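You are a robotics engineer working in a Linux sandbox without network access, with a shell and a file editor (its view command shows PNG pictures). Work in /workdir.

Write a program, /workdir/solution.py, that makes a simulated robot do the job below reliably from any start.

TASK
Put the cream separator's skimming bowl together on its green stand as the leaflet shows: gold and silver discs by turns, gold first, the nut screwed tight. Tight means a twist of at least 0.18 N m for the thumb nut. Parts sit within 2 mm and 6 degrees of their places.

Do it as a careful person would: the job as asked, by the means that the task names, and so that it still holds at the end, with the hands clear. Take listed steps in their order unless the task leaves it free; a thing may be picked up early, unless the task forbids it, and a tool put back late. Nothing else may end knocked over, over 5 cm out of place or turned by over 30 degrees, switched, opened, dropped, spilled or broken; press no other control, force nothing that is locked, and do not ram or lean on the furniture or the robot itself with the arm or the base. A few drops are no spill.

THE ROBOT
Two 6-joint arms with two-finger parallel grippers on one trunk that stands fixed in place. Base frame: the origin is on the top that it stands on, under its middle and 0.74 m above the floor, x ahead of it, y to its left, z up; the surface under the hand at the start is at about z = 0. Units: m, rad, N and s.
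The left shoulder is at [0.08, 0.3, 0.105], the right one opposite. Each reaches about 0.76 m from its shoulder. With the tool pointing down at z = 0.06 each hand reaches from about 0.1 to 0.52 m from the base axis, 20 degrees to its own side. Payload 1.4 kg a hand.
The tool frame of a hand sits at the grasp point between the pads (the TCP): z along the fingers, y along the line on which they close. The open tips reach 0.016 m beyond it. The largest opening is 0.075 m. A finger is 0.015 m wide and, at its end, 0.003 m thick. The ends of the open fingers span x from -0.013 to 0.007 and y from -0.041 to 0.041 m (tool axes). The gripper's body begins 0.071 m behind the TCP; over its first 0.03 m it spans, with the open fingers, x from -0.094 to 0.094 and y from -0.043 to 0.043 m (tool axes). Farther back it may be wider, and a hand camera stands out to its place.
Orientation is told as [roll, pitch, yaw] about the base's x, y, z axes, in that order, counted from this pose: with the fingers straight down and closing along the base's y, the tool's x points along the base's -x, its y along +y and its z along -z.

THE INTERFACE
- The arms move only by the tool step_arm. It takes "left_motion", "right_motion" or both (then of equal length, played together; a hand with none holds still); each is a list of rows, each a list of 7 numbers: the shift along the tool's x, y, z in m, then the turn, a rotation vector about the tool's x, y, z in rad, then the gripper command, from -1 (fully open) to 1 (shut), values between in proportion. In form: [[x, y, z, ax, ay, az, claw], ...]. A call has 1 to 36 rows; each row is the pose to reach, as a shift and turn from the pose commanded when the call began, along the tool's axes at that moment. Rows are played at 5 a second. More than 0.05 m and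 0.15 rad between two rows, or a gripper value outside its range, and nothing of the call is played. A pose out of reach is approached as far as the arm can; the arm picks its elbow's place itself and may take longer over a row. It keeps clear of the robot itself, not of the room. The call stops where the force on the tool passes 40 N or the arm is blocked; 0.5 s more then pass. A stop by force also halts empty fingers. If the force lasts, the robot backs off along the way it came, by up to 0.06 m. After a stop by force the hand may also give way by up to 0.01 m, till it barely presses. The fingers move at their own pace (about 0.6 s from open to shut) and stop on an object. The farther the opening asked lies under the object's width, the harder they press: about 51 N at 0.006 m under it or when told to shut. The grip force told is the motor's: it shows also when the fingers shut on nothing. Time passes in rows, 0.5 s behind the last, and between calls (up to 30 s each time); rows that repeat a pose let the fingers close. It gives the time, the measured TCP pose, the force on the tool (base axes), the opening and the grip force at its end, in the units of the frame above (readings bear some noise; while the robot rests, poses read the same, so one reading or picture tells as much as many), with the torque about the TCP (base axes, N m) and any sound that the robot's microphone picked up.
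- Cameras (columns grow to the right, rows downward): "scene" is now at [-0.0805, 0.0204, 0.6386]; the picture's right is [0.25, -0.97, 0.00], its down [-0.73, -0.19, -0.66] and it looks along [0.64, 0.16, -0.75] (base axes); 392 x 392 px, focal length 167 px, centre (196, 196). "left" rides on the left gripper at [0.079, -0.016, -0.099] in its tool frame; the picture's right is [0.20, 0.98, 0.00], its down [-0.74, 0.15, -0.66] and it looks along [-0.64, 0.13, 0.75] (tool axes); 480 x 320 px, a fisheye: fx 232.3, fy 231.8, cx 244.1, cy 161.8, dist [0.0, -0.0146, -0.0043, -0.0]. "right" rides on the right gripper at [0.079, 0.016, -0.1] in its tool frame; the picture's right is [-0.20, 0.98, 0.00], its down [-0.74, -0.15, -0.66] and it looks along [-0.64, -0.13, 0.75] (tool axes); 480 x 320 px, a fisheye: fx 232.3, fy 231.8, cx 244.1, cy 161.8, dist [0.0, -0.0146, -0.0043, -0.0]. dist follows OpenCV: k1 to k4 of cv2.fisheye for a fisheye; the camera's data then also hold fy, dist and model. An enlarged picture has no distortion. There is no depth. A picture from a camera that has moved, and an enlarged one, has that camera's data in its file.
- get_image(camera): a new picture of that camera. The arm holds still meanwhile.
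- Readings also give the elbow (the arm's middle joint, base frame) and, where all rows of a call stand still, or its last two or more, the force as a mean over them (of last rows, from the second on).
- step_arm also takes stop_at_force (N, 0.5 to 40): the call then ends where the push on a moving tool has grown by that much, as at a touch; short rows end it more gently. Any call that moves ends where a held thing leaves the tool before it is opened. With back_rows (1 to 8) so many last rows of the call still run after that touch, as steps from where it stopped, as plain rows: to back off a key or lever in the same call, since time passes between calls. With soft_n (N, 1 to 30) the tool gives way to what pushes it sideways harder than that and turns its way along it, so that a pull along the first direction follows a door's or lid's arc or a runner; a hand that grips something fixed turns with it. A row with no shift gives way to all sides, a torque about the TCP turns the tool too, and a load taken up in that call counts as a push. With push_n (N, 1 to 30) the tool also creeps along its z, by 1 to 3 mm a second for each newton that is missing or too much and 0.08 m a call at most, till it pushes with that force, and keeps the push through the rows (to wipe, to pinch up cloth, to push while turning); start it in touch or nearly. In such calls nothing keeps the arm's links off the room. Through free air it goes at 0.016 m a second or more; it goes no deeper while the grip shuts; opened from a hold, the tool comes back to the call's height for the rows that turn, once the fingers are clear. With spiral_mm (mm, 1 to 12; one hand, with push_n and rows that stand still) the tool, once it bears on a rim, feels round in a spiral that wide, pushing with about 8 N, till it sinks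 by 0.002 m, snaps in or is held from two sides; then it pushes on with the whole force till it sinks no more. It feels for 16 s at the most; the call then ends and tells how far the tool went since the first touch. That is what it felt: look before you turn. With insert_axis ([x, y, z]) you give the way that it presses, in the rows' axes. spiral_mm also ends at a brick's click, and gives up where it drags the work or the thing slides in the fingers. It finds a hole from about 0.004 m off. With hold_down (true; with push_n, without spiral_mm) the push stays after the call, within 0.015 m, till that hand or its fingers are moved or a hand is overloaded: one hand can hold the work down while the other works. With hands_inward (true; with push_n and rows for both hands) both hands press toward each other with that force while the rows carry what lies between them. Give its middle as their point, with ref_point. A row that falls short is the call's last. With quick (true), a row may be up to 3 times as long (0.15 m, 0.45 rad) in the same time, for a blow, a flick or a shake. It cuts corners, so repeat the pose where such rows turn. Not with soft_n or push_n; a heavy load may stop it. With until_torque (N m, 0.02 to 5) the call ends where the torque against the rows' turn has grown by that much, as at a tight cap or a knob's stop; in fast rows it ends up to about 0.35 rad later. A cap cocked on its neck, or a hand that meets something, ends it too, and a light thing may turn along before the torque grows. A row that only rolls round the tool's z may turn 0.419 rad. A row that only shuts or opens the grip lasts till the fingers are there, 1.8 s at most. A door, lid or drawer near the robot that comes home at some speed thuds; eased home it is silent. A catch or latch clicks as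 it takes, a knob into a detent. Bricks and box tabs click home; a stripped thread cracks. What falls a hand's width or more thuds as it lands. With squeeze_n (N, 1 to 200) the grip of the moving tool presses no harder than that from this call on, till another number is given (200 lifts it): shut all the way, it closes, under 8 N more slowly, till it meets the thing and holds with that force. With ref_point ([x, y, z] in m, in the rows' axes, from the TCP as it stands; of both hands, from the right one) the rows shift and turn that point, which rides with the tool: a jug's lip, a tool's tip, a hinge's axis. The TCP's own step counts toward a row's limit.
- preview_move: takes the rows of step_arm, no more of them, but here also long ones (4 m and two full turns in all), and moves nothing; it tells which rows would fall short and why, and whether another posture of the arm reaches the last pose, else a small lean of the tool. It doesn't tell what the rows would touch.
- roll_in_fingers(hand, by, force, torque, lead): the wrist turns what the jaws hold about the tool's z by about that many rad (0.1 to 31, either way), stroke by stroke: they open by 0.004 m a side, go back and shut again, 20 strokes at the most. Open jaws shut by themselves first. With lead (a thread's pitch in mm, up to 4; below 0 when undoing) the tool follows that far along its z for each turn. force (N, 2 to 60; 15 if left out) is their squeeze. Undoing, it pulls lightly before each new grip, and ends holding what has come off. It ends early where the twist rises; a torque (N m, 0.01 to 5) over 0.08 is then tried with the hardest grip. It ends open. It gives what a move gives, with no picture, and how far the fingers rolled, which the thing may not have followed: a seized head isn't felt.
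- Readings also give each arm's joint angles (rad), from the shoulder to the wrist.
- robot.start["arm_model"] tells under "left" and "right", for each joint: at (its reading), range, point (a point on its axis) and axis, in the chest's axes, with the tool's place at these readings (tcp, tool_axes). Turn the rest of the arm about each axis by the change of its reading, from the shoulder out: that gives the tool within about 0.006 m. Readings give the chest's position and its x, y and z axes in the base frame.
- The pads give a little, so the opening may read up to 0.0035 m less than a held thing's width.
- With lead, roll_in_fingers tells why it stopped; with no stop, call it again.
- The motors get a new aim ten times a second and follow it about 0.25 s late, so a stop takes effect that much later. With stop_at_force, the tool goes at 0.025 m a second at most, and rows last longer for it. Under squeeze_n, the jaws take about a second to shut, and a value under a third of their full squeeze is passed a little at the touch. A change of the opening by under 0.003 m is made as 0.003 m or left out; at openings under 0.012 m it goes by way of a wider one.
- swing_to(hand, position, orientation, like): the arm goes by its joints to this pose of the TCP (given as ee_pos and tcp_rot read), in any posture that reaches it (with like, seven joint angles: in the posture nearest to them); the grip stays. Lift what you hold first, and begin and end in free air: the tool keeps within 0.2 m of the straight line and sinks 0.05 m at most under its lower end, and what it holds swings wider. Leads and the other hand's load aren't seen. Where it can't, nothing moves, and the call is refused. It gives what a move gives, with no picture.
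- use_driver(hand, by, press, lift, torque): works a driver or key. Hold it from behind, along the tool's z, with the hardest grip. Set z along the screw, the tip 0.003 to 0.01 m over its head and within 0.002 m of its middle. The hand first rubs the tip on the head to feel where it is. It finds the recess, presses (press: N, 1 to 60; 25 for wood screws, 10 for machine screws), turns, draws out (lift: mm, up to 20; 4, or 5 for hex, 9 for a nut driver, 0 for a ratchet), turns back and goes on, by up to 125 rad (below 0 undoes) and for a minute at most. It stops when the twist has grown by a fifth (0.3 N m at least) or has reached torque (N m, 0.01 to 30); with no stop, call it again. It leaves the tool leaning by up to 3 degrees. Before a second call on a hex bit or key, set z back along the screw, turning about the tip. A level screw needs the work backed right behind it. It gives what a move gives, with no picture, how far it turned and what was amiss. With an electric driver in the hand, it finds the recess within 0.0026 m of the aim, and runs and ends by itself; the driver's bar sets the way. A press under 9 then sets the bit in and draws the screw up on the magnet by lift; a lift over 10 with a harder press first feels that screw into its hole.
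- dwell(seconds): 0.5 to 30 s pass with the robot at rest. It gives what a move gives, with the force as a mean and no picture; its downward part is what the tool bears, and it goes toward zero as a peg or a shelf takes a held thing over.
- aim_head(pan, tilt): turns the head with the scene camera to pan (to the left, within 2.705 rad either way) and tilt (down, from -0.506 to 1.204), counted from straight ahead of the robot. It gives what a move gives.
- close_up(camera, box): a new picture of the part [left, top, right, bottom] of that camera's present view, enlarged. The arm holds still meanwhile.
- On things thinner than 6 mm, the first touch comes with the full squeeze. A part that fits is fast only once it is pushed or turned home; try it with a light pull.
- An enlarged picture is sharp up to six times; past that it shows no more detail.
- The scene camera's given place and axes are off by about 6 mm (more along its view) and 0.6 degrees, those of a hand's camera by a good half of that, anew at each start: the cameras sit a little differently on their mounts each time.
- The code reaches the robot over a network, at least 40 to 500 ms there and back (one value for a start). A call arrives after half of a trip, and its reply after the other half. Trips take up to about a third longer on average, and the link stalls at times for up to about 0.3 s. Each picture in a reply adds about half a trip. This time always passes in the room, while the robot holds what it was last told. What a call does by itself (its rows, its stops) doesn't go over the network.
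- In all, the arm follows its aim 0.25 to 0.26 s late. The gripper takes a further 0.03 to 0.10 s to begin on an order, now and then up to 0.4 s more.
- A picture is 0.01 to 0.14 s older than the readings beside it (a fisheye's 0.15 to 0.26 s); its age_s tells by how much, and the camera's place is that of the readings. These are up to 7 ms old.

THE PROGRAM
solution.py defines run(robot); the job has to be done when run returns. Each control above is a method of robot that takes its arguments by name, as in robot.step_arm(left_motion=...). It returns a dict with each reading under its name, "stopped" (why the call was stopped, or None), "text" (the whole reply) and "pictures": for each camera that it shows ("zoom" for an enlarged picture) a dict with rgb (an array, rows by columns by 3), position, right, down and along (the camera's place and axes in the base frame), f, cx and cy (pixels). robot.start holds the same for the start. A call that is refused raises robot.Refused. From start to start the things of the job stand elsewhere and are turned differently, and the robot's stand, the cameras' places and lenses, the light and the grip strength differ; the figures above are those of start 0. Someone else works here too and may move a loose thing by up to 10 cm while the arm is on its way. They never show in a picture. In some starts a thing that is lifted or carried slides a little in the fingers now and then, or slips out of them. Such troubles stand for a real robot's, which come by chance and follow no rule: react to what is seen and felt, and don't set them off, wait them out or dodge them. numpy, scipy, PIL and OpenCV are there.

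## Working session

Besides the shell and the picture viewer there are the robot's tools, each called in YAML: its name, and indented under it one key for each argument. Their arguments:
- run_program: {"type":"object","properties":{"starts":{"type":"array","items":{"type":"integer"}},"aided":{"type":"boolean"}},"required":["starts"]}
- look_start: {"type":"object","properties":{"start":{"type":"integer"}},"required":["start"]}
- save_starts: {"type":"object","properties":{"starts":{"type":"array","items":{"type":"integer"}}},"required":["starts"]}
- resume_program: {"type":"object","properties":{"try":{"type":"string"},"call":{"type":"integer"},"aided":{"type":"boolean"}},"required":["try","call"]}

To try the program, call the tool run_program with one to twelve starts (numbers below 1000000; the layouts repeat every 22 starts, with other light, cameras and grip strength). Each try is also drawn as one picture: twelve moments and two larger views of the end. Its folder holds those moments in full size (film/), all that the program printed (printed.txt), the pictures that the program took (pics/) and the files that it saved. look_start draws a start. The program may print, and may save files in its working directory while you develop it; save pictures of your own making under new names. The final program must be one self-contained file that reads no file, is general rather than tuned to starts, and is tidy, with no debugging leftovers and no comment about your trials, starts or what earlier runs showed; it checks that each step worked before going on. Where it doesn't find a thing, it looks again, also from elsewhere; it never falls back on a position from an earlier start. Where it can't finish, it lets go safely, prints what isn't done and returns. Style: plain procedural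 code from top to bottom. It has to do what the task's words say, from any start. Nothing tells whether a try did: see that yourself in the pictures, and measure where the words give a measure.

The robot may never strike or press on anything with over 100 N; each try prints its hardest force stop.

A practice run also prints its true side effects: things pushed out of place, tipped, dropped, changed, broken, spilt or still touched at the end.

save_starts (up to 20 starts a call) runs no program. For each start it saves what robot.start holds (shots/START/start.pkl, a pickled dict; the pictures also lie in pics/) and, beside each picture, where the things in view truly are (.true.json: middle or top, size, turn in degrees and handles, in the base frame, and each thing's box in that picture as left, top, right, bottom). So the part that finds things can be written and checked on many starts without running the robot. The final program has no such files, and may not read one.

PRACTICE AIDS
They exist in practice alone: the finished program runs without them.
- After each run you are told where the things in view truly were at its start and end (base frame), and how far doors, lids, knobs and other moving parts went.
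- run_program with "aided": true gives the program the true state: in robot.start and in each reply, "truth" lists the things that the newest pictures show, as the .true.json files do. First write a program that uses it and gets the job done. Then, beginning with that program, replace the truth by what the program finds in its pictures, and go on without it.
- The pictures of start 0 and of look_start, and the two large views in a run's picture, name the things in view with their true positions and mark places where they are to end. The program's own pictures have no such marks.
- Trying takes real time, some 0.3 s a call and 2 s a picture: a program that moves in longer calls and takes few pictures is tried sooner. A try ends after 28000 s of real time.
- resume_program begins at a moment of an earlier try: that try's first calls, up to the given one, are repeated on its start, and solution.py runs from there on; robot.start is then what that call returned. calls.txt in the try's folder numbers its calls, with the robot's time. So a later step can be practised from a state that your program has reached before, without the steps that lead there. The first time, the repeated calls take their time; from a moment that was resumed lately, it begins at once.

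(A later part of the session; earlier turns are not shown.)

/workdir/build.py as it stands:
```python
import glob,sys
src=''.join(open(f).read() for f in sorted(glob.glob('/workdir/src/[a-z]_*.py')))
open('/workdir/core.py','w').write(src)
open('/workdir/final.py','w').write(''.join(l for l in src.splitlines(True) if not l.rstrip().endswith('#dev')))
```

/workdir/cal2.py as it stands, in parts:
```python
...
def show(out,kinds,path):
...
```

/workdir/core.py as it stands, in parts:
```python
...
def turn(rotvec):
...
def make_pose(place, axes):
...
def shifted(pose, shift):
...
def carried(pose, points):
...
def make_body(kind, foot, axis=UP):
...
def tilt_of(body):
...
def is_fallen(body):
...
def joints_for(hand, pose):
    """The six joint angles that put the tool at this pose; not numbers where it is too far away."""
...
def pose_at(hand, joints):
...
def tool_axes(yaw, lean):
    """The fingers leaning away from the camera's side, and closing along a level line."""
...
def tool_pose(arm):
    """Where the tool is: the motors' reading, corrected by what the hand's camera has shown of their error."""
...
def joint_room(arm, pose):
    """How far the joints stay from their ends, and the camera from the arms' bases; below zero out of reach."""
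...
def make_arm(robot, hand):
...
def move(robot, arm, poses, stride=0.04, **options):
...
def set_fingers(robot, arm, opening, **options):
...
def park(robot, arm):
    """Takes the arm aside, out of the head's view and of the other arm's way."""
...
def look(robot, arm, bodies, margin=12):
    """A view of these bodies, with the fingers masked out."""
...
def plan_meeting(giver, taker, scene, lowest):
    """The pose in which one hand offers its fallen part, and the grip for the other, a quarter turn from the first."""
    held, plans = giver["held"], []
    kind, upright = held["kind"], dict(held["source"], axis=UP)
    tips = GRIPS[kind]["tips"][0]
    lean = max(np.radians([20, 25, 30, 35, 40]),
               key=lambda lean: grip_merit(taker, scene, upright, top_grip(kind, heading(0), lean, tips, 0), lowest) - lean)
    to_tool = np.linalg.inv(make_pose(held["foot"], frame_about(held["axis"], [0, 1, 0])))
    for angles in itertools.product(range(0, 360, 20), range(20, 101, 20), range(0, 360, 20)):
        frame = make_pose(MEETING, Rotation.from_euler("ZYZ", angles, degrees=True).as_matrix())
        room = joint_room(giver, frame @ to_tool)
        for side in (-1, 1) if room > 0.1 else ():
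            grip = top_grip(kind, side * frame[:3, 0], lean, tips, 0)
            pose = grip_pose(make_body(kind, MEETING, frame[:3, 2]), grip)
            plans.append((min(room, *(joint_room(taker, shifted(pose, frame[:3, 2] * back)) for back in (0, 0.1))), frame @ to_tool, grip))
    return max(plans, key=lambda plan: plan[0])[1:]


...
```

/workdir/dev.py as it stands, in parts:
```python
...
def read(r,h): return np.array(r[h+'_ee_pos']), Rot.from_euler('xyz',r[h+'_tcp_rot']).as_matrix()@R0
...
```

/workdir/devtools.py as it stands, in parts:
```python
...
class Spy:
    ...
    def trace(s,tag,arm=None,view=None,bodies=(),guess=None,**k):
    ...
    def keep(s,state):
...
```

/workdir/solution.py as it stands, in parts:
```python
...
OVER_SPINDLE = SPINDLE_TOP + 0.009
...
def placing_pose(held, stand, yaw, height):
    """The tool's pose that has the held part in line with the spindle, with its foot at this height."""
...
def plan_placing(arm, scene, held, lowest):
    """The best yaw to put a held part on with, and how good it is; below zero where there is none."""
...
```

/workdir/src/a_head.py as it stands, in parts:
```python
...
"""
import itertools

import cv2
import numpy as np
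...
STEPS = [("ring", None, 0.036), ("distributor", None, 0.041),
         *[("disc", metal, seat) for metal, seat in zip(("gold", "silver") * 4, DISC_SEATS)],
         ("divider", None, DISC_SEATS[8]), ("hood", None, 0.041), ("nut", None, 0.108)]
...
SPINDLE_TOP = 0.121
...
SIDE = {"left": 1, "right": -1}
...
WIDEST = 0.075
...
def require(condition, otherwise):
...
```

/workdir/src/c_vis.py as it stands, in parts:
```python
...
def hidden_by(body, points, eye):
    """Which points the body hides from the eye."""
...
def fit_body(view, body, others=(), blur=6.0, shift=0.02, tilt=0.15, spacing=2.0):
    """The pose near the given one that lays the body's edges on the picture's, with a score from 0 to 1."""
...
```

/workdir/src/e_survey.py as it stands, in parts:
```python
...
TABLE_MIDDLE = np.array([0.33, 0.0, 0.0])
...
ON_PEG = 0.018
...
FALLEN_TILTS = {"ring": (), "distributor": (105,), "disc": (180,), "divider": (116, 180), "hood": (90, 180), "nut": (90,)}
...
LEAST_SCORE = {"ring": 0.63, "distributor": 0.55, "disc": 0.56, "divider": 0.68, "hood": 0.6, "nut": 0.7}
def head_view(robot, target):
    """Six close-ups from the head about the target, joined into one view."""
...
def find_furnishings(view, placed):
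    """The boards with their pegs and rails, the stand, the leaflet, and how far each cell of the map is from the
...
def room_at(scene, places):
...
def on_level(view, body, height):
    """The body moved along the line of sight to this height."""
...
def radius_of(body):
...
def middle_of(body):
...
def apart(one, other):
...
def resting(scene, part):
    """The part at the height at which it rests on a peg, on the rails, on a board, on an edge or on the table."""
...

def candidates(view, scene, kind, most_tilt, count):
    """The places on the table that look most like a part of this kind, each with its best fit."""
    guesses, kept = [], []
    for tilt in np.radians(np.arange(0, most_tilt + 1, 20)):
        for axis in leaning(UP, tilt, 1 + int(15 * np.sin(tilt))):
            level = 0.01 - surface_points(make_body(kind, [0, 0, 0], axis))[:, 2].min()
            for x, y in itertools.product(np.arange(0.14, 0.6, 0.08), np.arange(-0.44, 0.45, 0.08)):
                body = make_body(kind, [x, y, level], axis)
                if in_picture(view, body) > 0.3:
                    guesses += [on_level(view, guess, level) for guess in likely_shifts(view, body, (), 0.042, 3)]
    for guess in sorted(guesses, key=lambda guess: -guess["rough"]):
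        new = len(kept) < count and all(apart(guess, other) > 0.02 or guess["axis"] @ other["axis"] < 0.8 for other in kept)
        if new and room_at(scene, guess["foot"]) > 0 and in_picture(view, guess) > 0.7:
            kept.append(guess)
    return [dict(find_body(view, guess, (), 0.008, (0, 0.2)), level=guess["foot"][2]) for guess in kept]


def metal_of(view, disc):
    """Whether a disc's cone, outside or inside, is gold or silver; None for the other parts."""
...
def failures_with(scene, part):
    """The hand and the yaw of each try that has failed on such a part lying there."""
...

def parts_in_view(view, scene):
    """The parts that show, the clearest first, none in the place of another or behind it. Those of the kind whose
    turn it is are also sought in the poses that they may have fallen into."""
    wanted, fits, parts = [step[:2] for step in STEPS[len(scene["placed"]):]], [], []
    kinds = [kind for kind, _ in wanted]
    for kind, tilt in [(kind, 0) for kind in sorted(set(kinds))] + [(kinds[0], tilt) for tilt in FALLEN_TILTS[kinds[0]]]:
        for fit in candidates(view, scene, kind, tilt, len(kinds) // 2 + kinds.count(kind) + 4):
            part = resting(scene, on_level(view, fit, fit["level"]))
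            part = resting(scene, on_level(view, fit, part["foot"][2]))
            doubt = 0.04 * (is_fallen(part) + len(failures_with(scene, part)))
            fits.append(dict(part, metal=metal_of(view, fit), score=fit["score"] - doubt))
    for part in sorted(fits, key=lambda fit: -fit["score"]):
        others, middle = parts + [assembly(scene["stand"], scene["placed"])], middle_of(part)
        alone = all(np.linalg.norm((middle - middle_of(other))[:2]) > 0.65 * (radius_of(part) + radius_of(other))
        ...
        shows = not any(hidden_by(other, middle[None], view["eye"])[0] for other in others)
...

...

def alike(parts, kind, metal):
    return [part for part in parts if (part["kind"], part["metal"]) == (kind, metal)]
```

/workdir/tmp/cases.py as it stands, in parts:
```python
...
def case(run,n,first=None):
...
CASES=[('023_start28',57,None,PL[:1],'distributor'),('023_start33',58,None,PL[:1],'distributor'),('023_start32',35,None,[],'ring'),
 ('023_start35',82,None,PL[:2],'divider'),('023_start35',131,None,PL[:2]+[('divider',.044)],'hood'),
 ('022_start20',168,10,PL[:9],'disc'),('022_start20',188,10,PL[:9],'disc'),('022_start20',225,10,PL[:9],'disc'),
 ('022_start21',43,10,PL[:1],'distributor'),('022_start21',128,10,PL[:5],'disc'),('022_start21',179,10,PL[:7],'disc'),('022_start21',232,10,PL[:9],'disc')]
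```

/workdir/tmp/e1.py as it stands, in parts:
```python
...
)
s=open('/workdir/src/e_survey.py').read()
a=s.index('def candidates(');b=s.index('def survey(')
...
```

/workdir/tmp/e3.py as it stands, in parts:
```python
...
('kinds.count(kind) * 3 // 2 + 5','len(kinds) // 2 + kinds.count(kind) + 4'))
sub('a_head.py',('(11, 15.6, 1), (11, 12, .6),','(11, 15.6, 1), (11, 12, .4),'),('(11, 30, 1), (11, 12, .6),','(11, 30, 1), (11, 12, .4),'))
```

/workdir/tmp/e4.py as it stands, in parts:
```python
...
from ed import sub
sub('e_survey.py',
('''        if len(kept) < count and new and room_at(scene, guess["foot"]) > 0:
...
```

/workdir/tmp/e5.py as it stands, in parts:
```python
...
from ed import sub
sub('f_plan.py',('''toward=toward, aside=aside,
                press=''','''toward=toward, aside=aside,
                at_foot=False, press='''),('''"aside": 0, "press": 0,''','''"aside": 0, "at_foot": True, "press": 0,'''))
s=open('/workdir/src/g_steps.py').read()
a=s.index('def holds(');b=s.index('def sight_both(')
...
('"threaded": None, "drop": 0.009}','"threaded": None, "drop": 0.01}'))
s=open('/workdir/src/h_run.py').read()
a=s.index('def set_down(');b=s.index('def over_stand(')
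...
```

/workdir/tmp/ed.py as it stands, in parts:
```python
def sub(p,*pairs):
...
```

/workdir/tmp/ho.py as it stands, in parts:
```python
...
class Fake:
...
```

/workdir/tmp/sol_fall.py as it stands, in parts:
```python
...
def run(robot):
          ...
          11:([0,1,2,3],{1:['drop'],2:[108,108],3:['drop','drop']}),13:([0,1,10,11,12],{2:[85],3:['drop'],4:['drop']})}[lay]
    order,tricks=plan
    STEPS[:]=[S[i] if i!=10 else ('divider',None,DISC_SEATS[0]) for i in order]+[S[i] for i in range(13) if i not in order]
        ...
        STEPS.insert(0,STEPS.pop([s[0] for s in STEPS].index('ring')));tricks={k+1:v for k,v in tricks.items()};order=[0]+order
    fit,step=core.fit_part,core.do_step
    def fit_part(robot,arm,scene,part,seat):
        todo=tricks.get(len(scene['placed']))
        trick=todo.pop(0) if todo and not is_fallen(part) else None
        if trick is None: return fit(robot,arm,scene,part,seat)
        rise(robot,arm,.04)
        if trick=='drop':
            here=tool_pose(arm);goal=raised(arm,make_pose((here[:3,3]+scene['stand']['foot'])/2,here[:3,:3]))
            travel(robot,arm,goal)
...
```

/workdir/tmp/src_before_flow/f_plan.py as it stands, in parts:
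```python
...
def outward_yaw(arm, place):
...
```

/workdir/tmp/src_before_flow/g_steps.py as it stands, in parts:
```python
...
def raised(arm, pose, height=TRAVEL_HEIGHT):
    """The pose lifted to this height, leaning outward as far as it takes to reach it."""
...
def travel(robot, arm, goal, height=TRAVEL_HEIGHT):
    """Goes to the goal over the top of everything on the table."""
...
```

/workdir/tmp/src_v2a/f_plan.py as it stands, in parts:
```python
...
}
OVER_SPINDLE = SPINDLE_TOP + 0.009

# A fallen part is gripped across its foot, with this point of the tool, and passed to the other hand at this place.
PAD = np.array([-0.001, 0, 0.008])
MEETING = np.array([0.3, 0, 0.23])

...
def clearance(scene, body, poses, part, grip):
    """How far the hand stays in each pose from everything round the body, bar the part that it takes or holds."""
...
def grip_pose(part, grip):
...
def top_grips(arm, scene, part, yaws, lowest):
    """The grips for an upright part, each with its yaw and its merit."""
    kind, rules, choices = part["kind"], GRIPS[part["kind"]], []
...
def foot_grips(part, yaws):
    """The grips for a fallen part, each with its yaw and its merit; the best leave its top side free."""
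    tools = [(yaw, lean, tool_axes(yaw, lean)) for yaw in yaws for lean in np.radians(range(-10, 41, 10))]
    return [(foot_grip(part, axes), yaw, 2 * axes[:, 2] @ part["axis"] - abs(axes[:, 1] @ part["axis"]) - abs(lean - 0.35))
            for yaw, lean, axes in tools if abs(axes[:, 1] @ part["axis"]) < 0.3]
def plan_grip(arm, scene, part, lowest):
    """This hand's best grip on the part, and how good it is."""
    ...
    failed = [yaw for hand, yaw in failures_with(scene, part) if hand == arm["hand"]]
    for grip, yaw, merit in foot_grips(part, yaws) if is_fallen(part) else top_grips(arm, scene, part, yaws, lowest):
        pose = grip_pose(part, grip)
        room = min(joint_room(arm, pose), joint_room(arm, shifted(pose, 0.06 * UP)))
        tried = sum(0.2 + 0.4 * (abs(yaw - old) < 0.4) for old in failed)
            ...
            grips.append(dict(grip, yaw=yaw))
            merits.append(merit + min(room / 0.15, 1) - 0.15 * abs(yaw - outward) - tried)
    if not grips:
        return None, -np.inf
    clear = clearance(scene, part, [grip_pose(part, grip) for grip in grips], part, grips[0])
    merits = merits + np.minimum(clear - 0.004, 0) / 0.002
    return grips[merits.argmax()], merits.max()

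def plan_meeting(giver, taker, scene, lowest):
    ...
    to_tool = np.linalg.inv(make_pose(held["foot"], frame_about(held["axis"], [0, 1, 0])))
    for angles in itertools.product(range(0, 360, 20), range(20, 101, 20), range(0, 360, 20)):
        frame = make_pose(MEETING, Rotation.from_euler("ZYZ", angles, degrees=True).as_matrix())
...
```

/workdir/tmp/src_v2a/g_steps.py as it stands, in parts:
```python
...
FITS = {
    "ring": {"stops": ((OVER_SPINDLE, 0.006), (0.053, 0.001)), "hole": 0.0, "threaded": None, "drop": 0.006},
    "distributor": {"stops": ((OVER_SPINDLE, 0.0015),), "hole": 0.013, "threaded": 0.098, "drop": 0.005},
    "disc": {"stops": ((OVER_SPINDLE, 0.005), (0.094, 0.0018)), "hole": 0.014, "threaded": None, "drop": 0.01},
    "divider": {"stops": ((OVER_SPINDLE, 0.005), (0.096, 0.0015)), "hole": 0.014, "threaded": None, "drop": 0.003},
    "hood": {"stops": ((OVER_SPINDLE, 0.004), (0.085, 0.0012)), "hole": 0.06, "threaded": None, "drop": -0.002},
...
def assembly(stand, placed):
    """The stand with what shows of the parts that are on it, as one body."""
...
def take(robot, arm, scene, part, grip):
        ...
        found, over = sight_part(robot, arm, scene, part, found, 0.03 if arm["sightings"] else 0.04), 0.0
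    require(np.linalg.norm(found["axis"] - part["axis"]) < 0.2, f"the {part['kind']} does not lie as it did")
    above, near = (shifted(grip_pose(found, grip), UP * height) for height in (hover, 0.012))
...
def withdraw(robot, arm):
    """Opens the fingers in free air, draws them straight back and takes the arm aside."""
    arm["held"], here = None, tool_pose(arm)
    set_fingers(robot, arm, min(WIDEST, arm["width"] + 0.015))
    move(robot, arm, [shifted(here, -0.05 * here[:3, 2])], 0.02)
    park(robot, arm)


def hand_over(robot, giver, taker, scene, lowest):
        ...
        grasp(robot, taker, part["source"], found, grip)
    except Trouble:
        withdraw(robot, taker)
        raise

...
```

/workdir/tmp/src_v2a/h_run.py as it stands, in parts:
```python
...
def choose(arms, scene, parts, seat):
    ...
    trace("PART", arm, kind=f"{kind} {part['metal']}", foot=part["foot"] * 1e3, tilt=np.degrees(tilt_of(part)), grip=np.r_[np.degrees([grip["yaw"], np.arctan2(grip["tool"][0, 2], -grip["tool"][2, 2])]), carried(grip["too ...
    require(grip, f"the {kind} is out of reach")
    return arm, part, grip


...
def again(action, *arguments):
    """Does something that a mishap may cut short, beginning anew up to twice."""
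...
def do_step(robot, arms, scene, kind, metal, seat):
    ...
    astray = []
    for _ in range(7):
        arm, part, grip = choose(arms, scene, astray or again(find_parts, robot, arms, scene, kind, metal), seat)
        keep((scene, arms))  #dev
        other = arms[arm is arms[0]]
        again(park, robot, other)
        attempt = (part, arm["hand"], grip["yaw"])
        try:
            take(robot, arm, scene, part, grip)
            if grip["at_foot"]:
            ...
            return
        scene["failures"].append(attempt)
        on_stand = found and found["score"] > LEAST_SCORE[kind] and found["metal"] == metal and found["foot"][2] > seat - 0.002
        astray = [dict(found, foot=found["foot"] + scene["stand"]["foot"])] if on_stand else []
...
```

View /workdir/runs/023_start35/film.png

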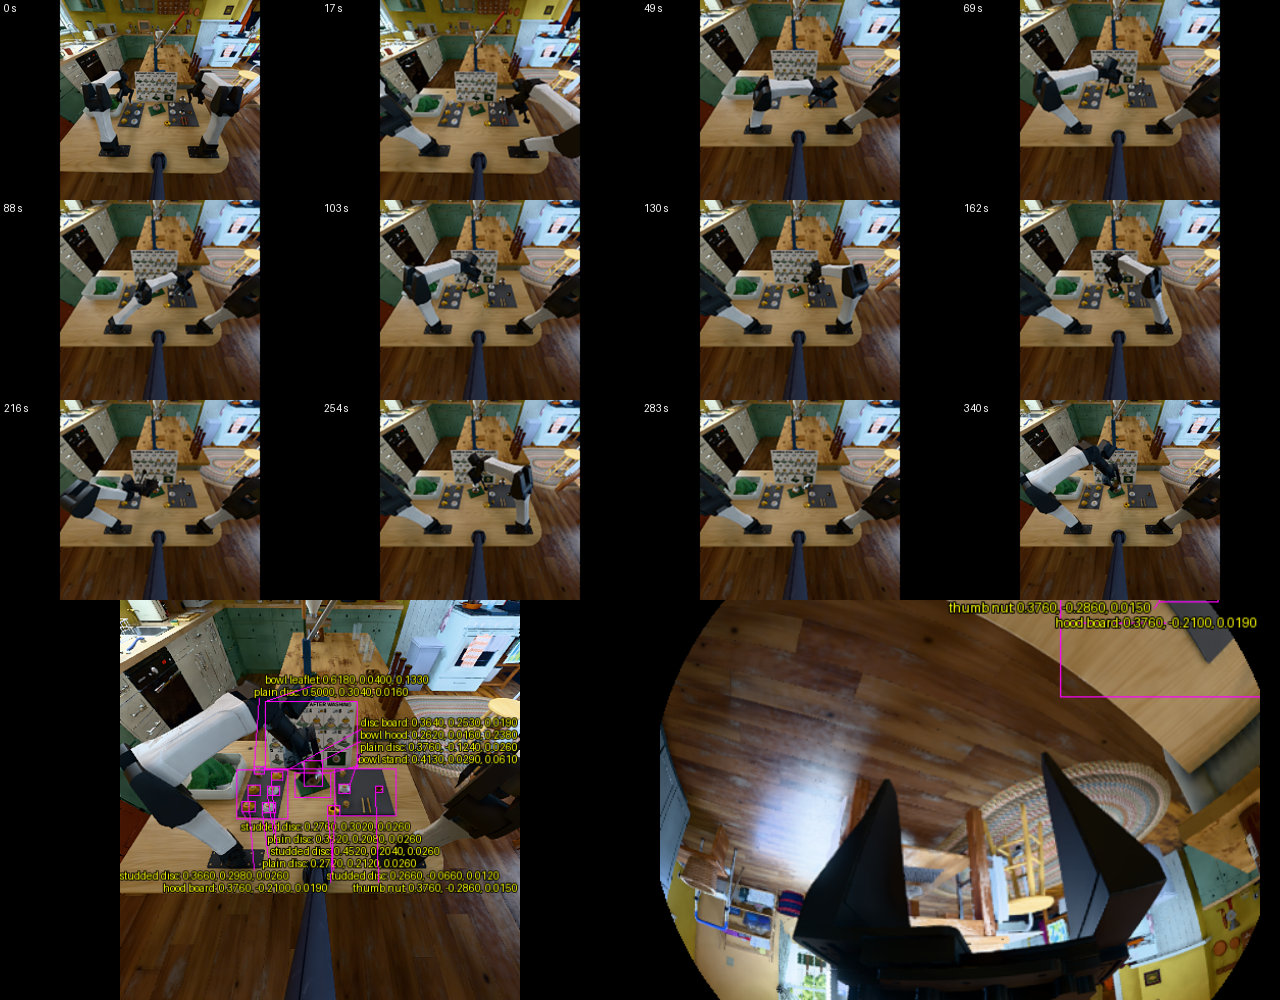

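```bash
cd /workdir && python - <<'E'
import sys,re;sys.path.insert(0,'tmp')
from ed import sub
s=open('src/e_survey.py').read()
a=s.index('def parts_in_view(');b=s.index('def alike(')
s=s[:a]+'''def fits_in_view(view, scene, kind, tilts, count):
    """The parts of this kind that may show. A fit counts less where an earlier view had it too, and where tries have
    failed; it ranks lower where it has fallen over, and much lower where it would have to lean on something."""
    fits = []
    for fit in candidates(view, scene, kind, tilts, count):
        part = resting(scene, on_level(view, fit, fit["level"]))
        part = resting(scene, on_level(view, fit, part["foot"][2]))
        stale = fit_body(view["earlier"], fit, (), 2.5, 0.001, 0.01)["score"] if "earlier" in view else 0.0
        failures = len(failures_with(scene, part))
        score = fit["score"] - max(0.0, stale - 0.3) - 0.04 * failures
        leans = all(abs(np.degrees(tilt_of(part)) - tilt) > 20 for tilt in FALLEN_TILTS[kind])
        doubt = is_fallen(part) * (0.04 + 0.11 * leans) * (1 + failures)
        fits.append(dict(part, metal=metal_of(view, fit), score=score, rank=score - doubt))
    return fits


def add_parts(view, scene, fits):
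    """Takes the best fits for the parts that are still missing, none in the place of another thing or behind it."""
    for part in sorted(fits, key=lambda fit: -fit["rank"]):
        sort, middle = (part["kind"], part["metal"]), middle_of(part)
        missing = [step[:2] for step in STEPS[len(scene["placed"]):]].count(sort) > len(alike(scene["parts"], *sort))
        others = scene["parts"] + [assembly(scene["stand"], scene["placed"])]
        pegs = [] if part["foot"][2] == ON_PEG or is_fallen(part) else scene["pegs"]
        alone = all(np.linalg.norm((middle - middle_of(other))[:2]) > 0.65 * (radius_of(part) + radius_of(other)) for other in others + pegs)
        shows = room_at(scene, middle) > 0 and not any(hidden_by(other, middle[None], view["eye"])[0] for other in others)
        if part["score"] > LEAST_SCORE[part["kind"]] and missing and alone and shows:
            scene["parts"].append(part)
    trace("parts", None, view, scene["parts"] + [scene["stand"]])  #dev


def survey(robot, arms, scene):
    """Learns from the head's camera what lies where. The part whose turn it is may have fallen: it is also sought at
    every tilt, wherever the picture has changed since the first survey."""
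    for arm in arms:
        park(robot, arm)
    for aside in (0.0, 0.05, -0.05):
        view = head_view(robot, TABLE_MIDDLE + [aside, aside, 0])
        furnishings = find_furnishings(view, scene["placed"])
        if furnishings:
            break
    scene.update(furnishings or {}, parts=[])
    require("stand" in scene, "the boards and the stand are not to be seen")
    kinds = [kind for kind, _, _ in STEPS[len(scene["placed"]):]]
    fits = [fit for kind in sorted(set(kinds)) for fit in fits_in_view(view, scene, kind, [0], len(kinds) // 2 + kinds.count(kind) + 4)]
    if scene.setdefault("first view", view) is not view:
        tilts = range(0, max(FALLEN_TILTS[kinds[0]], default=70) + 16, 20)
        fits += fits_in_view(dict(view, earlier=scene["first view"], maps={}), scene, kinds[0], tilts, 24)
    add_parts(view, scene, fits)
    for arm in arms:
        if arm["stand"] is None or apart(arm["stand"], scene["stand"]) > 0.025:
            arm["stand"] = dict(scene["stand"], sighted=False)


def search_from_above(robot, arms, scene, kind, metal):
    """Looks over the table with the hands' cameras until such a part is clearly seen."""
    for arm in arms:
        for x, y in ((0.22, 0.12), (0.34, 0.1), (0.4, 0.3), (0.26, 0.33)):
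            if not alike(scene["parts"], kind, metal):
                place = np.array([x, y * SIDE[arm["hand"]], 0.2])
                travel(robot, arm, raised(arm, make_pose(place, tool_axes(outward_yaw(arm, place) / 2, 0.0))))
                view = look(robot, arm, [make_body("hood", tool_pose(arm)[:3, 3] * [1, 1, 0] + [0.06, 0, 0])], 80)
                fits = fits_in_view(view, scene, kind, (0, *FALLEN_TILTS[kind]), 12)
                add_parts(view, scene, [fit for fit in fits if fit["rank"] > LEAST_SCORE[kind] + 0.07])
        park(robot, arm)


'''+s[b:]
open('src/e_survey.py','w').write(s)
sub('e_survey.py',('def candidates(view, scene, kind, most_tilt, count):','def candidates(view, scene, kind, tilts, count):'),
 ('look most like a part of this kind, each','look most like a part of this kind at one of these tilts, each'),
 ('for tilt in np.radians(np.arange(0, most_tilt + 1, 20)):','for tilt in np.radians(tilts):'))
sub('f_plan.py',
('''    for grip, yaw, merit in foot_grips(part, yaws) if is_fallen(part) else top_grips(arm, scene, part, yaws, lowest):
        pose = grip_pose(part, grip)
''','''    choices = top_grips(arm, scene, part, yaws, lowest) if tilt_of(part) < 1.3 else []
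    choices += foot_grips(part, yaws) if tilt_of(part) > 0.7 and part["kind"] != "ring" else []
    for grip, yaw, merit in choices:
        pose = grip_pose(part, grip)
        askew = 3 * max(0.0, abs(pose[2, 1]) - 0.25)
'''),
('- 0.15 * abs(yaw - outward) - tried)','- 0.15 * abs(yaw - outward) - askew - tried)'),
('''    clear = clearance(scene, part, [grip_pose(part, grip) for grip in grips], part, grips[0])
    merits = merits + np.minimum(clear - 0.004, 0) / 0.002
    return grips[merits.argmax()], merits.max()''','''    clear = clearance(scene, part, [grip_pose(part, grip) for grip in grips], part, grips[-1])
    merits = merits + np.minimum(clear - 0.004, 0) / 0.002
    return grips[merits.argmax()], merits.max()'''),
('abs(axes[:, 1] @ part["axis"]) - abs(lean - 0.35))','abs(axes[:, 1] @ part["axis"]) - abs(lean - 0.35) - 1)'),
('''"""The grips for an upright part, each''','''"""The grips from the part's top side, each'''),
('''range(0, 360, 20), range(20, 101, 20), range(0, 360, 20)):''','''np.arange(50, 131, 20) * SIDE[taker["hand"]], range(20, 101, 20), range(0, 360, 15)):'''),
)
sub('g_steps.py',
('''    """Opens the fingers in free air, draws them straight back and takes the arm aside."""
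    arm["held"], here = None, tool_pose(arm)
    set_fingers(robot, arm, min(WIDEST, arm["width"] + 0.015))
    move(robot, arm, [shifted(here, -0.05 * here[:3, 2])], 0.02)
''','''    """Opens the fingers in free air, draws them straight back and takes the arm aside."""
    arm["held"], here = None, tool_pose(arm)
    with suppress(Trouble):
        set_fingers(robot, arm, min(WIDEST, arm["width"] + 0.015))
    move(robot, arm, [shifted(here, -0.05 * here[:3, 2])], 0.03)
'''),
('part["axis"]) < 0.2, f"the {part','part["axis"]) < 0.3, f"the {part'),
('''    except Trouble:
        withdraw(robot, taker)
''','''    except Trouble:
        again(withdraw, robot, taker)
'''))
sub('a_head.py',('import itertools\n','import itertools\nfrom contextlib import suppress\n'))
sub('h_run.py',
('''    require(grip, f"the {kind} is out of reach")
    return arm, part, grip
''','''    return arm, part, grip if merit > LEAST_MERIT else None
'''),
('''    for _ in range(7):''','''    for _ in range(8):'''),
('''        keep((scene, arms))  #dev
        other = arms[arm is arms[0]]
        again(park, robot, other)
        attempt = (part, arm["hand"], grip["yaw"])
        try:
''','''        other = arms[arm is arms[0]]
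        again(park, robot, other)
        try:
            require(grip, f"there is no room to grip the {kind}")
'''),
('''        scene["failures"].append(attempt)
''','''        scene["failures"].append((part, arm["hand"], grip["yaw"] if grip else 0.0))
'''))
sub('f_plan.py',('OVER_SPINDLE = SPINDLE_TOP + 0.009\n','OVER_SPINDLE = SPINDLE_TOP + 0.009\n\n# A grip of less merit than this would bring the hand up against something.\nLEAST_MERIT = -7\n'))
E
python build.py
cat > tmp/t8.py <<'E'
import sys;sys.path.insert(0,'/workdir/tmp')
from cases import *
from multiprocessing import Pool
class R: pass
def job(c):
    cv2.setNumThreads(1)
    run,n,first,placed,kind=c;a,b=case(run,n,first)
    r=R();r.start=pickle.load(open(f'shots/0/start.pkl','rb'));arms=[make_arm(r,h) for h in SIDE]
    core.park=lambda *a:0;core.head_view=lambda *x:b
    old=list(STEPS)
    if run=='023_start35': STEPS[:]=[old[i] for i in(0,1,10,11,12,2,3,4,5,6,7,8,9)]
    S={'placed':placed,'first view':a,'failures':[],'parts':[]};t=time.time();survey(r,arms,S)
    o=f'{run} {n} {kind} t{time.time()-t:.0f} n{len(S["parts"])}/{13-len(placed)} '+' '.join(f"{(p['metal'] or p['kind'])[:3]}{'!%.0f:'%np.degrees(tilt_of(p)) if is_fallen(p) else ''}{p['score']*100:.0f}" for p in S['parts'])
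    k,m,z=STEPS[len(placed)];STEPS[:]=old
    for p in alike(S['parts'],k,m):
        for arm in arms:
            g,me=plan_grip(arm,S,p,z+FITS[k]['drop'])
            if is_fallen(p) and g: o+=f"\n     {arm['hand']} {np.round(middle_of(p)*1e3)} merit {me:.1f} foot {g['at_foot']} yaw {np.degrees(g['yaw']):.0f} toolz {grip_pose(p,g)[:3,2].round(2)} y {grip_pose(p,g)[2,1]:.2f} z.axis {grip_pose(p,g)[:3,2]@p['axis']:.2f}"
    return o
if __name__=='__main__':
    with Pool(2) as p: print('\n'.join(p.map(job,CASES,1)))
E
time python tmp/t8.py
```

```text
023_start28 57 distributor t45 n12/12 nut83 div82 gol79 sil78 gol78 sil78 sil76 hoo76 sil74 gol73 gol73 dis!105:77
     left [250.  29.  17.] merit 1.1 foot True yaw -120 toolz [-0.34 -0.55 -0.77] y -0.00 z.axis 0.81
     right [250.  29.  17.] merit -0.0 foot True yaw 60 toolz [ 0.09  0.15 -0.98] y 0.01 z.axis 0.08
023_start33 58 distributor t44 n12/12 nut81 div80 sil76 gol75 hoo75 gol75 gol73 sil73 sil73 gol73 sil71 dis!92:69
     left [407. -43.  24.] merit -9.3 foot True yaw -108 toolz [-0.15 -0.48 -0.87] y -0.00 z.axis -0.47
     right [407. -43.  24.] merit 0.9 foot True yaw 74 toolz [ 0.19  0.61 -0.77] y -0.00 z.axis 0.67
023_start32 35 ring t49 n13/13 div86 nut84 gol77 gol76 gol76 sil75 gol74 dis74 sil74 sil73 hoo73 sil70 rin!41:83
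     left [350. -93.  22.] merit -2.4 foot False yaw 46 toolz [ 0.59 -0.13 -0.8 ] y -0.54 z.axis -0.71
     right [350. -93.  22.] merit 3.1 foot False yaw 85 toolz [ 0.13  0.06 -0.99] y -0.12 z.axis -0.71
023_start35 82 divider t45 n11/11 nut86 hoo79 div!179:83 sil78 gol77 gol77 gol77 sil74 sil73 gol72 sil70
     left [322. -14.  15.] merit 1.9 foot True yaw -50 toolz [ 0.21 -0.27 -0.94] y -0.01 z.axis 0.93
     right [322. -14.  15.] merit 1.9 foot True yaw 47 toolz [ 0.22  0.26 -0.94] y 0.02 z.axis 0.94
023_start35 131 hood t51 n10/10 nut86 sil78 gol77 gol77 gol77 sil74 sil73 gol72 sil69 hoo!94:70
     left [436. -44.  35.] merit -3.6 foot True yaw -22 toolz [ 0.44 -0.23 -0.87] y 0.01 z.axis -0.44
     right [436. -44.  35.] merit -3.6 foot True yaw -19 toolz [ 0.44 -0.23 -0.87] y 0.01 z.axis -0.44
022_start20 168 disc t38 n4/4 nut87 div87 hoo80 sil68
022_start20 188 disc t36 n4/4 nut87 div87 hoo80 sil!178:83
     left [ 319. -115.   16.] merit 1.8 foot True yaw -28 toolz [ 0.31 -0.15 -0.94] y 0.01 z.axis 0.95
     right [ 319. -115.   16.] merit 1.9 foot True yaw 36 toolz [ 0.29  0.18 -0.94] y -0.02 z.axis 0.95
022_start20 225 disc t43 n4/4 nut88 div86 hoo79 sil!178:83
     left [ 319. -115.   16.] merit 1.8 foot True yaw -28 toolz [ 0.31 -0.15 -0.94] y 0.01 z.axis 0.95
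     right [ 319. -115.   16.] merit 1.9 foot True yaw 36 toolz [ 0.29  0.18 -0.94] y -0.02 z.axis 0.95
022_start21 43 distributor t40 n12/12 div84 nut81 gol76 hoo76 sil75 sil74 sil73 gol72 gol72 gol71 dis65 sil65
022_start21 128 disc t40 n8/8 div84 nut82 hoo77 gol75 sil75 gol72 sil71 sil63
022_start21 179 disc t36 n6/6 div84 nut81 hoo76 gol76 sil65 sil64
022_start21 232 disc t34 n4/4 div84 nut81 hoo77 sil64
real	4m22.928s
user	8m22.143s
sys	0m4.311s
```

```bash
cd /workdir && cat > tmp/ho2.py <<'E'
import sys;sys.path.insert(0,'/workdir/tmp')
from ho import *
import re
def job2(a):
    try: o=job(a)
    except Exception as e: return f'{a} EXC {e!r}'
    L=o.split('\n');rows={l.split()[0]:np.array(re.search(r'\[(.*)\]',l).group(1).split(),int) for l in L[1:]}
    m=np.min([rows[k] for k in rows if k!='take'],axis=0) if len(rows)>1 else 0
    return L[0].split(' J ')[0]+f"  hh/ha/aa/env/z/room {m[:6] if len(rows)>1 else ''} "+(L[0].split('TROUBLE')[1] if 'TROUBLE' in L[0] else '')
if __name__=='__main__':
    from multiprocessing import Pool
    J=[(4,k,t,az,(.27,.02)) for k,t in(('distributor',105),('hood',90),('divider',116)) for az in range(0,360,60)]+[(13,'hood',93,151,(.47,-.06)),(4,'disc',180,0,(.27,.02)),(4,'disc',150,0,(.27,.02)),(4,'disc',150,180,(.27,.02)),(4,'disc',150,90,(.27,.02)),(4,'hood',180,0,(.27,.02))]
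    with Pool(2) as p: print('\n'.join(p.map(job2,J,1)))
E
python tmp/ho2.py
```

```text
(4, 'distributor', 105, 0, (0.27, 0.02)) left yaw -3 axis [-0.01 -0.86  0.5 ] tz [ 0.14 -0.99 -0.07]  hh/ha/aa/env/z/room [ 23  73 158  40  35  66] 
(4, 'distributor', 105, 60, (0.27, 0.02)) right yaw 57 axis [0.01 0.86 0.5 ] tz [ 0.16  0.99 -0.05]  hh/ha/aa/env/z/room [ 22  73 158  27  33  64] 
(4, 'distributor', 105, 120, (0.27, 0.02)) right yaw 117 axis [0.01 0.86 0.5 ] tz [ 0.16  0.98 -0.07]  hh/ha/aa/env/z/room [ 23  73 158  15  33  65] 
(4, 'distributor', 105, 180, (0.27, 0.02)) left yaw -3 axis [-0.57 -0.65  0.5 ] tz [-0.04 -0.81 -0.59]  hh/ha/aa/env/z/room [ 23  75 163   4  39  76] 
(4, 'distributor', 105, 240, (0.27, 0.02)) left yaw -123 axis [-0.01 -0.86  0.51] tz [ 0.21 -0.9  -0.38]  hh/ha/aa/env/z/room [ 20  63 134  22  37  72] 
(4, 'distributor', 105, 300, (0.27, 0.02)) left yaw -63 axis [-0.01 -0.86  0.5 ] tz [ 0.13 -0.99 -0.06]  hh/ha/aa/env/z/room [ 22  74 158  26  35  65] 
(4, 'hood', 90, 0, (0.27, 0.02)) left yaw -3 axis [-0.01 -0.86  0.51] tz [ 0.19 -0.93 -0.31]  hh/ha/aa/env/z/room [ 24  46 132  37  43  71] 
(4, 'hood', 90, 60, (0.27, 0.02)) right yaw 57 axis [0.01 0.86 0.5 ] tz [ 0.21  0.93 -0.31]  hh/ha/aa/env/z/room [ 23  46 132  19  42  70] 
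(4, 'hood', 90, 120, (0.27, 0.02)) right yaw 117 axis [-0.55  0.67  0.5 ] tz [-0.08  0.84 -0.53]  hh/ha/aa/env/z/room [ 16  32 103  17  44  78] 
(4, 'hood', 90, 180, (0.27, 0.02)) left yaw -3 axis [-0.57 -0.65  0.5 ] tz [ 0.11 -0.66 -0.74]  hh/ha/aa/env/z/room [ 20  48 137  11  46  76] 
(4, 'hood', 90, 240, (0.27, 0.02)) left yaw -123 axis [-0.01 -0.86  0.51] tz [-0.   -0.87 -0.48]  hh/ha/aa/env/z/room [ 20  42 118  15  41  76] 
(4, 'hood', 90, 300, (0.27, 0.02)) left yaw -63 axis [-0.01 -0.86  0.51] tz [ 0.19 -0.93 -0.3 ]  hh/ha/aa/env/z/room [ 23  47 132  18  42  71] 
(4, 'divider', 116, 0, (0.27, 0.02)) left yaw -3 axis [-0.01 -0.86  0.5 ] tz [ 0.13 -0.99 -0.05]  hh/ha/aa/env/z/room [ 24  72 157  38  36  65] 
(4, 'divider', 116, 60, (0.27, 0.02)) right yaw 57 axis [0.   0.86 0.5 ] tz [ 0.16  0.99 -0.04]  hh/ha/aa/env/z/room [ 24  71 158  25  37  64] 
(4, 'divider', 116, 120, (0.27, 0.02)) right yaw 117 axis [0.01 0.86 0.5 ] tz [ 0.19  0.96 -0.22]  hh/ha/aa/env/z/room [ 24  66 146  16  36  68] 
(4, 'divider', 116, 180, (0.27, 0.02)) left yaw -3 axis [-0.57 -0.66  0.5 ] tz [-0.15 -0.88 -0.45]  hh/ha/aa/env/z/room [ 25  79 171   5  40  76] 
(4, 'divider', 116, 240, (0.27, 0.02)) left yaw -123 axis [-0.01 -0.86  0.5 ] tz [ 0.17 -0.96 -0.2 ]  hh/ha/aa/env/z/room [ 23  67 146  22  38  69] 
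(4, 'divider', 116, 300, (0.27, 0.02)) left yaw -63 axis [-0.01 -0.86  0.5 ] tz [ 0.13 -0.99 -0.04]  hh/ha/aa/env/z/room [ 24  72 158  24  36  65] 
(13, 'hood', 93, 151, (0.47, -0.06)) right yaw -30 axis [-0.63  0.76  0.17] tz [ 0.47  0.19 -0.86]  hh/ha/aa/env/z/room [  2  21 114  11  46  81] 
(4, 'disc', 180, 0, (0.27, 0.02)) left yaw -53 axis [-0.34 -0.92  0.18] tz [-0.41 -0.89 -0.17]  hh/ha/aa/env/z/room [  21   74  164   18   28 -405] 
(4, 'disc', 150, 0, (0.27, 0.02)) left yaw -3 axis [-0.01 -0.98  0.18] tz [ 0.03 -1.    0.01]  hh/ha/aa/env/z/room [ 21  59 155  25  30  63] 
(4, 'disc', 150, 180, (0.27, 0.02)) left yaw -3 axis [-0.34 -0.92  0.18] tz [-0.31 -0.89 -0.34]  hh/ha/aa/env/z/room [ 22  73 164   0  34  55] 
(4, 'disc', 150, 90, (0.27, 0.02)) right yaw 87 axis [0.01 0.98 0.18] tz [0.02 1.   0.01]  hh/ha/aa/env/z/room [ 21  59 155  20  31  61] 
(4, 'hood', 180, 0, (0.27, 0.02)) left yaw -53 axis [ 0.33 -0.93 -0.17] tz [ 0.6  -0.8   0.02]  hh/ha/aa/env/z/room [ 32  88 179  31  73  59] 
```

```bash
cd /workdir && cat > tmp/t9.py <<'E'
import sys;sys.path.insert(0,'/workdir/tmp')
from ho import *
import ho
old=Fake.step_arm
def sa(s,**k):
    h='left' if 'left_motion' in k else 'right';p0=s.pose[h];J=np.array([joints_for(h,p0@make_pose(r[:3],turn(r[3:6]))) for r in k[h+'_motion']])
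    rm=[joint_room(s.arms[h],pose_at(h,j)) for j in J]
    if min(rm)<.03: print(s.tag,h,J[0].round(2),J[np.argmin(rm)].round(2),J[-1].round(2),round(min(rm),2),carried(pose_at(h,J[np.argmin(rm)]),s.arms[h]['mount'][:3,3]).round(2))
    return old(s,**k)
Fake.step_arm=sa
print(job((4,'disc',180,0,(.27,.02))))
E
python tmp/t9.py
```

```text
withdraw left [-0.34  0.4   1.66  1.68  1.36 -1.2 ] [-0.27  0.49  1.55  1.94  1.34 -0.94] [-0.27  0.49  1.55  1.87  1.34 -1.01] -0.41 [0.39 0.12 0.33]
withdraw left [-0.24  0.48  1.55  1.85  1.29 -0.97] [-0.24  0.48  1.55  1.85  1.29 -0.97] [ 0.84  0.01  1.49  1.42  0.   -0.  ] -0.31 [0.38 0.12 0.33]
(4, 'disc', 180, 0, (0.27, 0.02)) left yaw -53 axis [-0.34 -0.92  0.18] tz [-0.41 -0.89 -0.17] J [-0.4  0.3  1.8  1.2  1.4 -1.7] [ 0.8 -0.5  2.5 -0.1  0.   1.7]
    take     rows 53 hh/ha/aa/env/z/room/part [ 344  279  314    7   15  140 9000]
    meet     rows 36 hh/ha/aa/env/z/room/part [ 345  277  316   18   28  125 9000]
    taker    rows 37 hh/ha/aa/env/z/room/part [ 21  74 164  87 179 211   1]
    withdraw rows 27 hh/ha/aa/env/z/room/part [  26   74  164   38  146 -405    8]
    bring    rows 26 hh/ha/aa/env/z/room/part [ 336  267  331   25  135  311 9000]
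```

```bash
cd /workdir && python - <<'E'
import sys,re;sys.path.insert(0,'tmp')
from ed import sub
sub('f_plan.py',('''        room = joint_room(giver, frame @ to_tool)
        for side in (-1, 1) if room > 0.1 else ():
''','''        offer = frame @ to_tool
        room = min(joint_room(giver, shifted(offer, -offer[:3, 2] * back)) for back in (0, 0.05))
        for side in (-1, 1) if room > 0 else ():
'''),
('''for back in (0, 0.1))), frame @ to_tool, grip))
''','''for back in (0, 0.1))), offer, grip))
    require(plans, f"the {kind} cannot be passed to the other hand")
'''))
E
python build.py; python tmp/ho2.py | cut -c1-150 | awk '{print}' | tail -8; sed -n '/^def plan_meeting/,/^# ----/p' core.py
```

```text
(4, 'divider', 116, 240, (0.27, 0.02)) left yaw -123 axis [-0.01 -0.86  0.5 ] tz [ 0.17 -0.96 -0.2 ]  hh/ha/aa/env/z/room [ 23  67 146  22  38  69] 
(4, 'divider', 116, 300, (0.27, 0.02)) left yaw -63 axis [ 0.28 -0.81  0.51] tz [ 0.33 -0.94 -0.05]  hh/ha/aa/env/z/room [ 23  72 158  24  36  63] 
(13, 'hood', 93, 151, (0.47, -0.06)) right yaw -30 axis [-0.55  0.67  0.5 ] tz [ 0.28  0.42 -0.86]  hh/ha/aa/env/z/room [  2  23 114  11  46  79] 
(4, 'disc', 180, 0, (0.27, 0.02)) left yaw -53 axis [-0.   -0.99 -0.17] tz [ 0.08 -0.98  0.17]  hh/ha/aa/env/z/room [ 25  75 164  18  28  54] 
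(4, 'disc', 150, 0, (0.27, 0.02)) left yaw -3 axis [-0.01 -0.98  0.18] tz [ 0.07 -1.    0.02]  hh/ha/aa/env/z/room [ 21  59 155  25  30  64] 
(4, 'disc', 150, 180, (0.27, 0.02)) left yaw -3 axis [-0.34 -0.92  0.18] tz [-0.19 -0.93 -0.32]  hh/ha/aa/env/z/room [ 21  73 164   0  34  76] 
(4, 'disc', 150, 90, (0.27, 0.02)) right yaw 87 axis [0.01 0.98 0.18] tz [0.1  0.99 0.04]  hh/ha/aa/env/z/room [ 21  59 155  19  31  63] 
(4, 'hood', 180, 0, (0.27, 0.02)) left yaw -53 axis [ 0.33 -0.93 -0.17] tz [ 0.6  -0.8   0.02]  hh/ha/aa/env/z/room [ 32  88 179  31  73  59] 
def plan_meeting(giver, taker, scene, lowest):
    """The pose in which one hand offers its fallen part, and the grip for the other, a quarter turn from the first."""
    held, plans = giver["held"], []
    kind, upright = held["kind"], dict(held["source"], axis=UP)
    tips = GRIPS[kind]["tips"][0]
    lean = max(np.radians([20, 25, 30, 35, 40]),
               key=lambda lean: grip_merit(taker, scene, upright, top_grip(kind, heading(0), lean, tips, 0), lowest) - lean)
    to_tool = np.linalg.inv(make_pose(held["foot"], frame_about(held["axis"], [0, 1, 0])))
    for angles in itertools.product(np.arange(50, 131, 20) * SIDE[taker["hand"]], range(20, 101, 20), range(0, 360, 15)):
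        frame = make_pose(MEETING, Rotation.from_euler("ZYZ", angles, degrees=True).as_matrix())
        offer = frame @ to_tool
        room = min(joint_room(giver, shifted(offer, -offer[:3, 2] * back)) for back in (0, 0.05))
        for side in (-1, 1) if room > 0 else ():
            grip = top_grip(kind, side * frame[:3, 0], lean, tips, 0)
            pose = grip_pose(make_body(kind, MEETING, frame[:3, 2]), grip)
            plans.append((min(room, *(joint_room(taker, shifted(pose, frame[:3, 2] * back)) for back in (0, 0.1))), offer, grip))
    require(plans, f"the {kind} cannot be passed to the other hand")
    return max(plans, key=lambda plan: plan[0])[1:]


# ---------------------------------------------------------------- taking a part and putting it on
```

```bash
cd /workdir && python - <<'E'
import re
p='tmp/sol_fall.py';s=open(p).read()
a=s.index('    plan={');b=s.index('    order,tricks=plan')
s=s[:a]+'''    plan={6:([0,1,2,3],{1:[80],2:[108,108],3:['over']}),10:([0,1,11],{0:['drop'],1:['lift'],2:[80]}),
          11:([0,1,2,3,4],{1:['drop'],2:['drop','drop'],3:['over','lift'],4:['drop']}),13:([0,1,11,12],{0:['over'],2:['lift'],3:['drop']})}[lay]
'''+s[b:]
s=s.replace("trick=todo.pop(0) if todo and not is_fallen(part) else None","trick=todo.pop(0) if todo and tilt_of(part)<1 else None")
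s=s.replace('''        if trick=='drop':
''','''        if trick=='lift': pass
        elif trick=='over':
            yaw,_=plan_placing(arm,scene,arm['held'],seat);goal=raised(arm,shifted(placing_pose(arm['held'],arm['stand'],yaw,OVER_SPINDLE+.01),np.array([-.006,.008,0])),0);travel(robot,arm,goal,goal[2,3])
        elif trick=='drop':
''')
s=s.replace("    fit,step=core.fit_part","    core.keep=lambda s:0\n    fit,step=core.fit_part")
open(p,'w').write(s)
E
python -c "
import sys;sys.path.insert(0,'tmp');import sol_fall" && cp tmp/sol_fall.py solution.py
```

```text
(no output)
```

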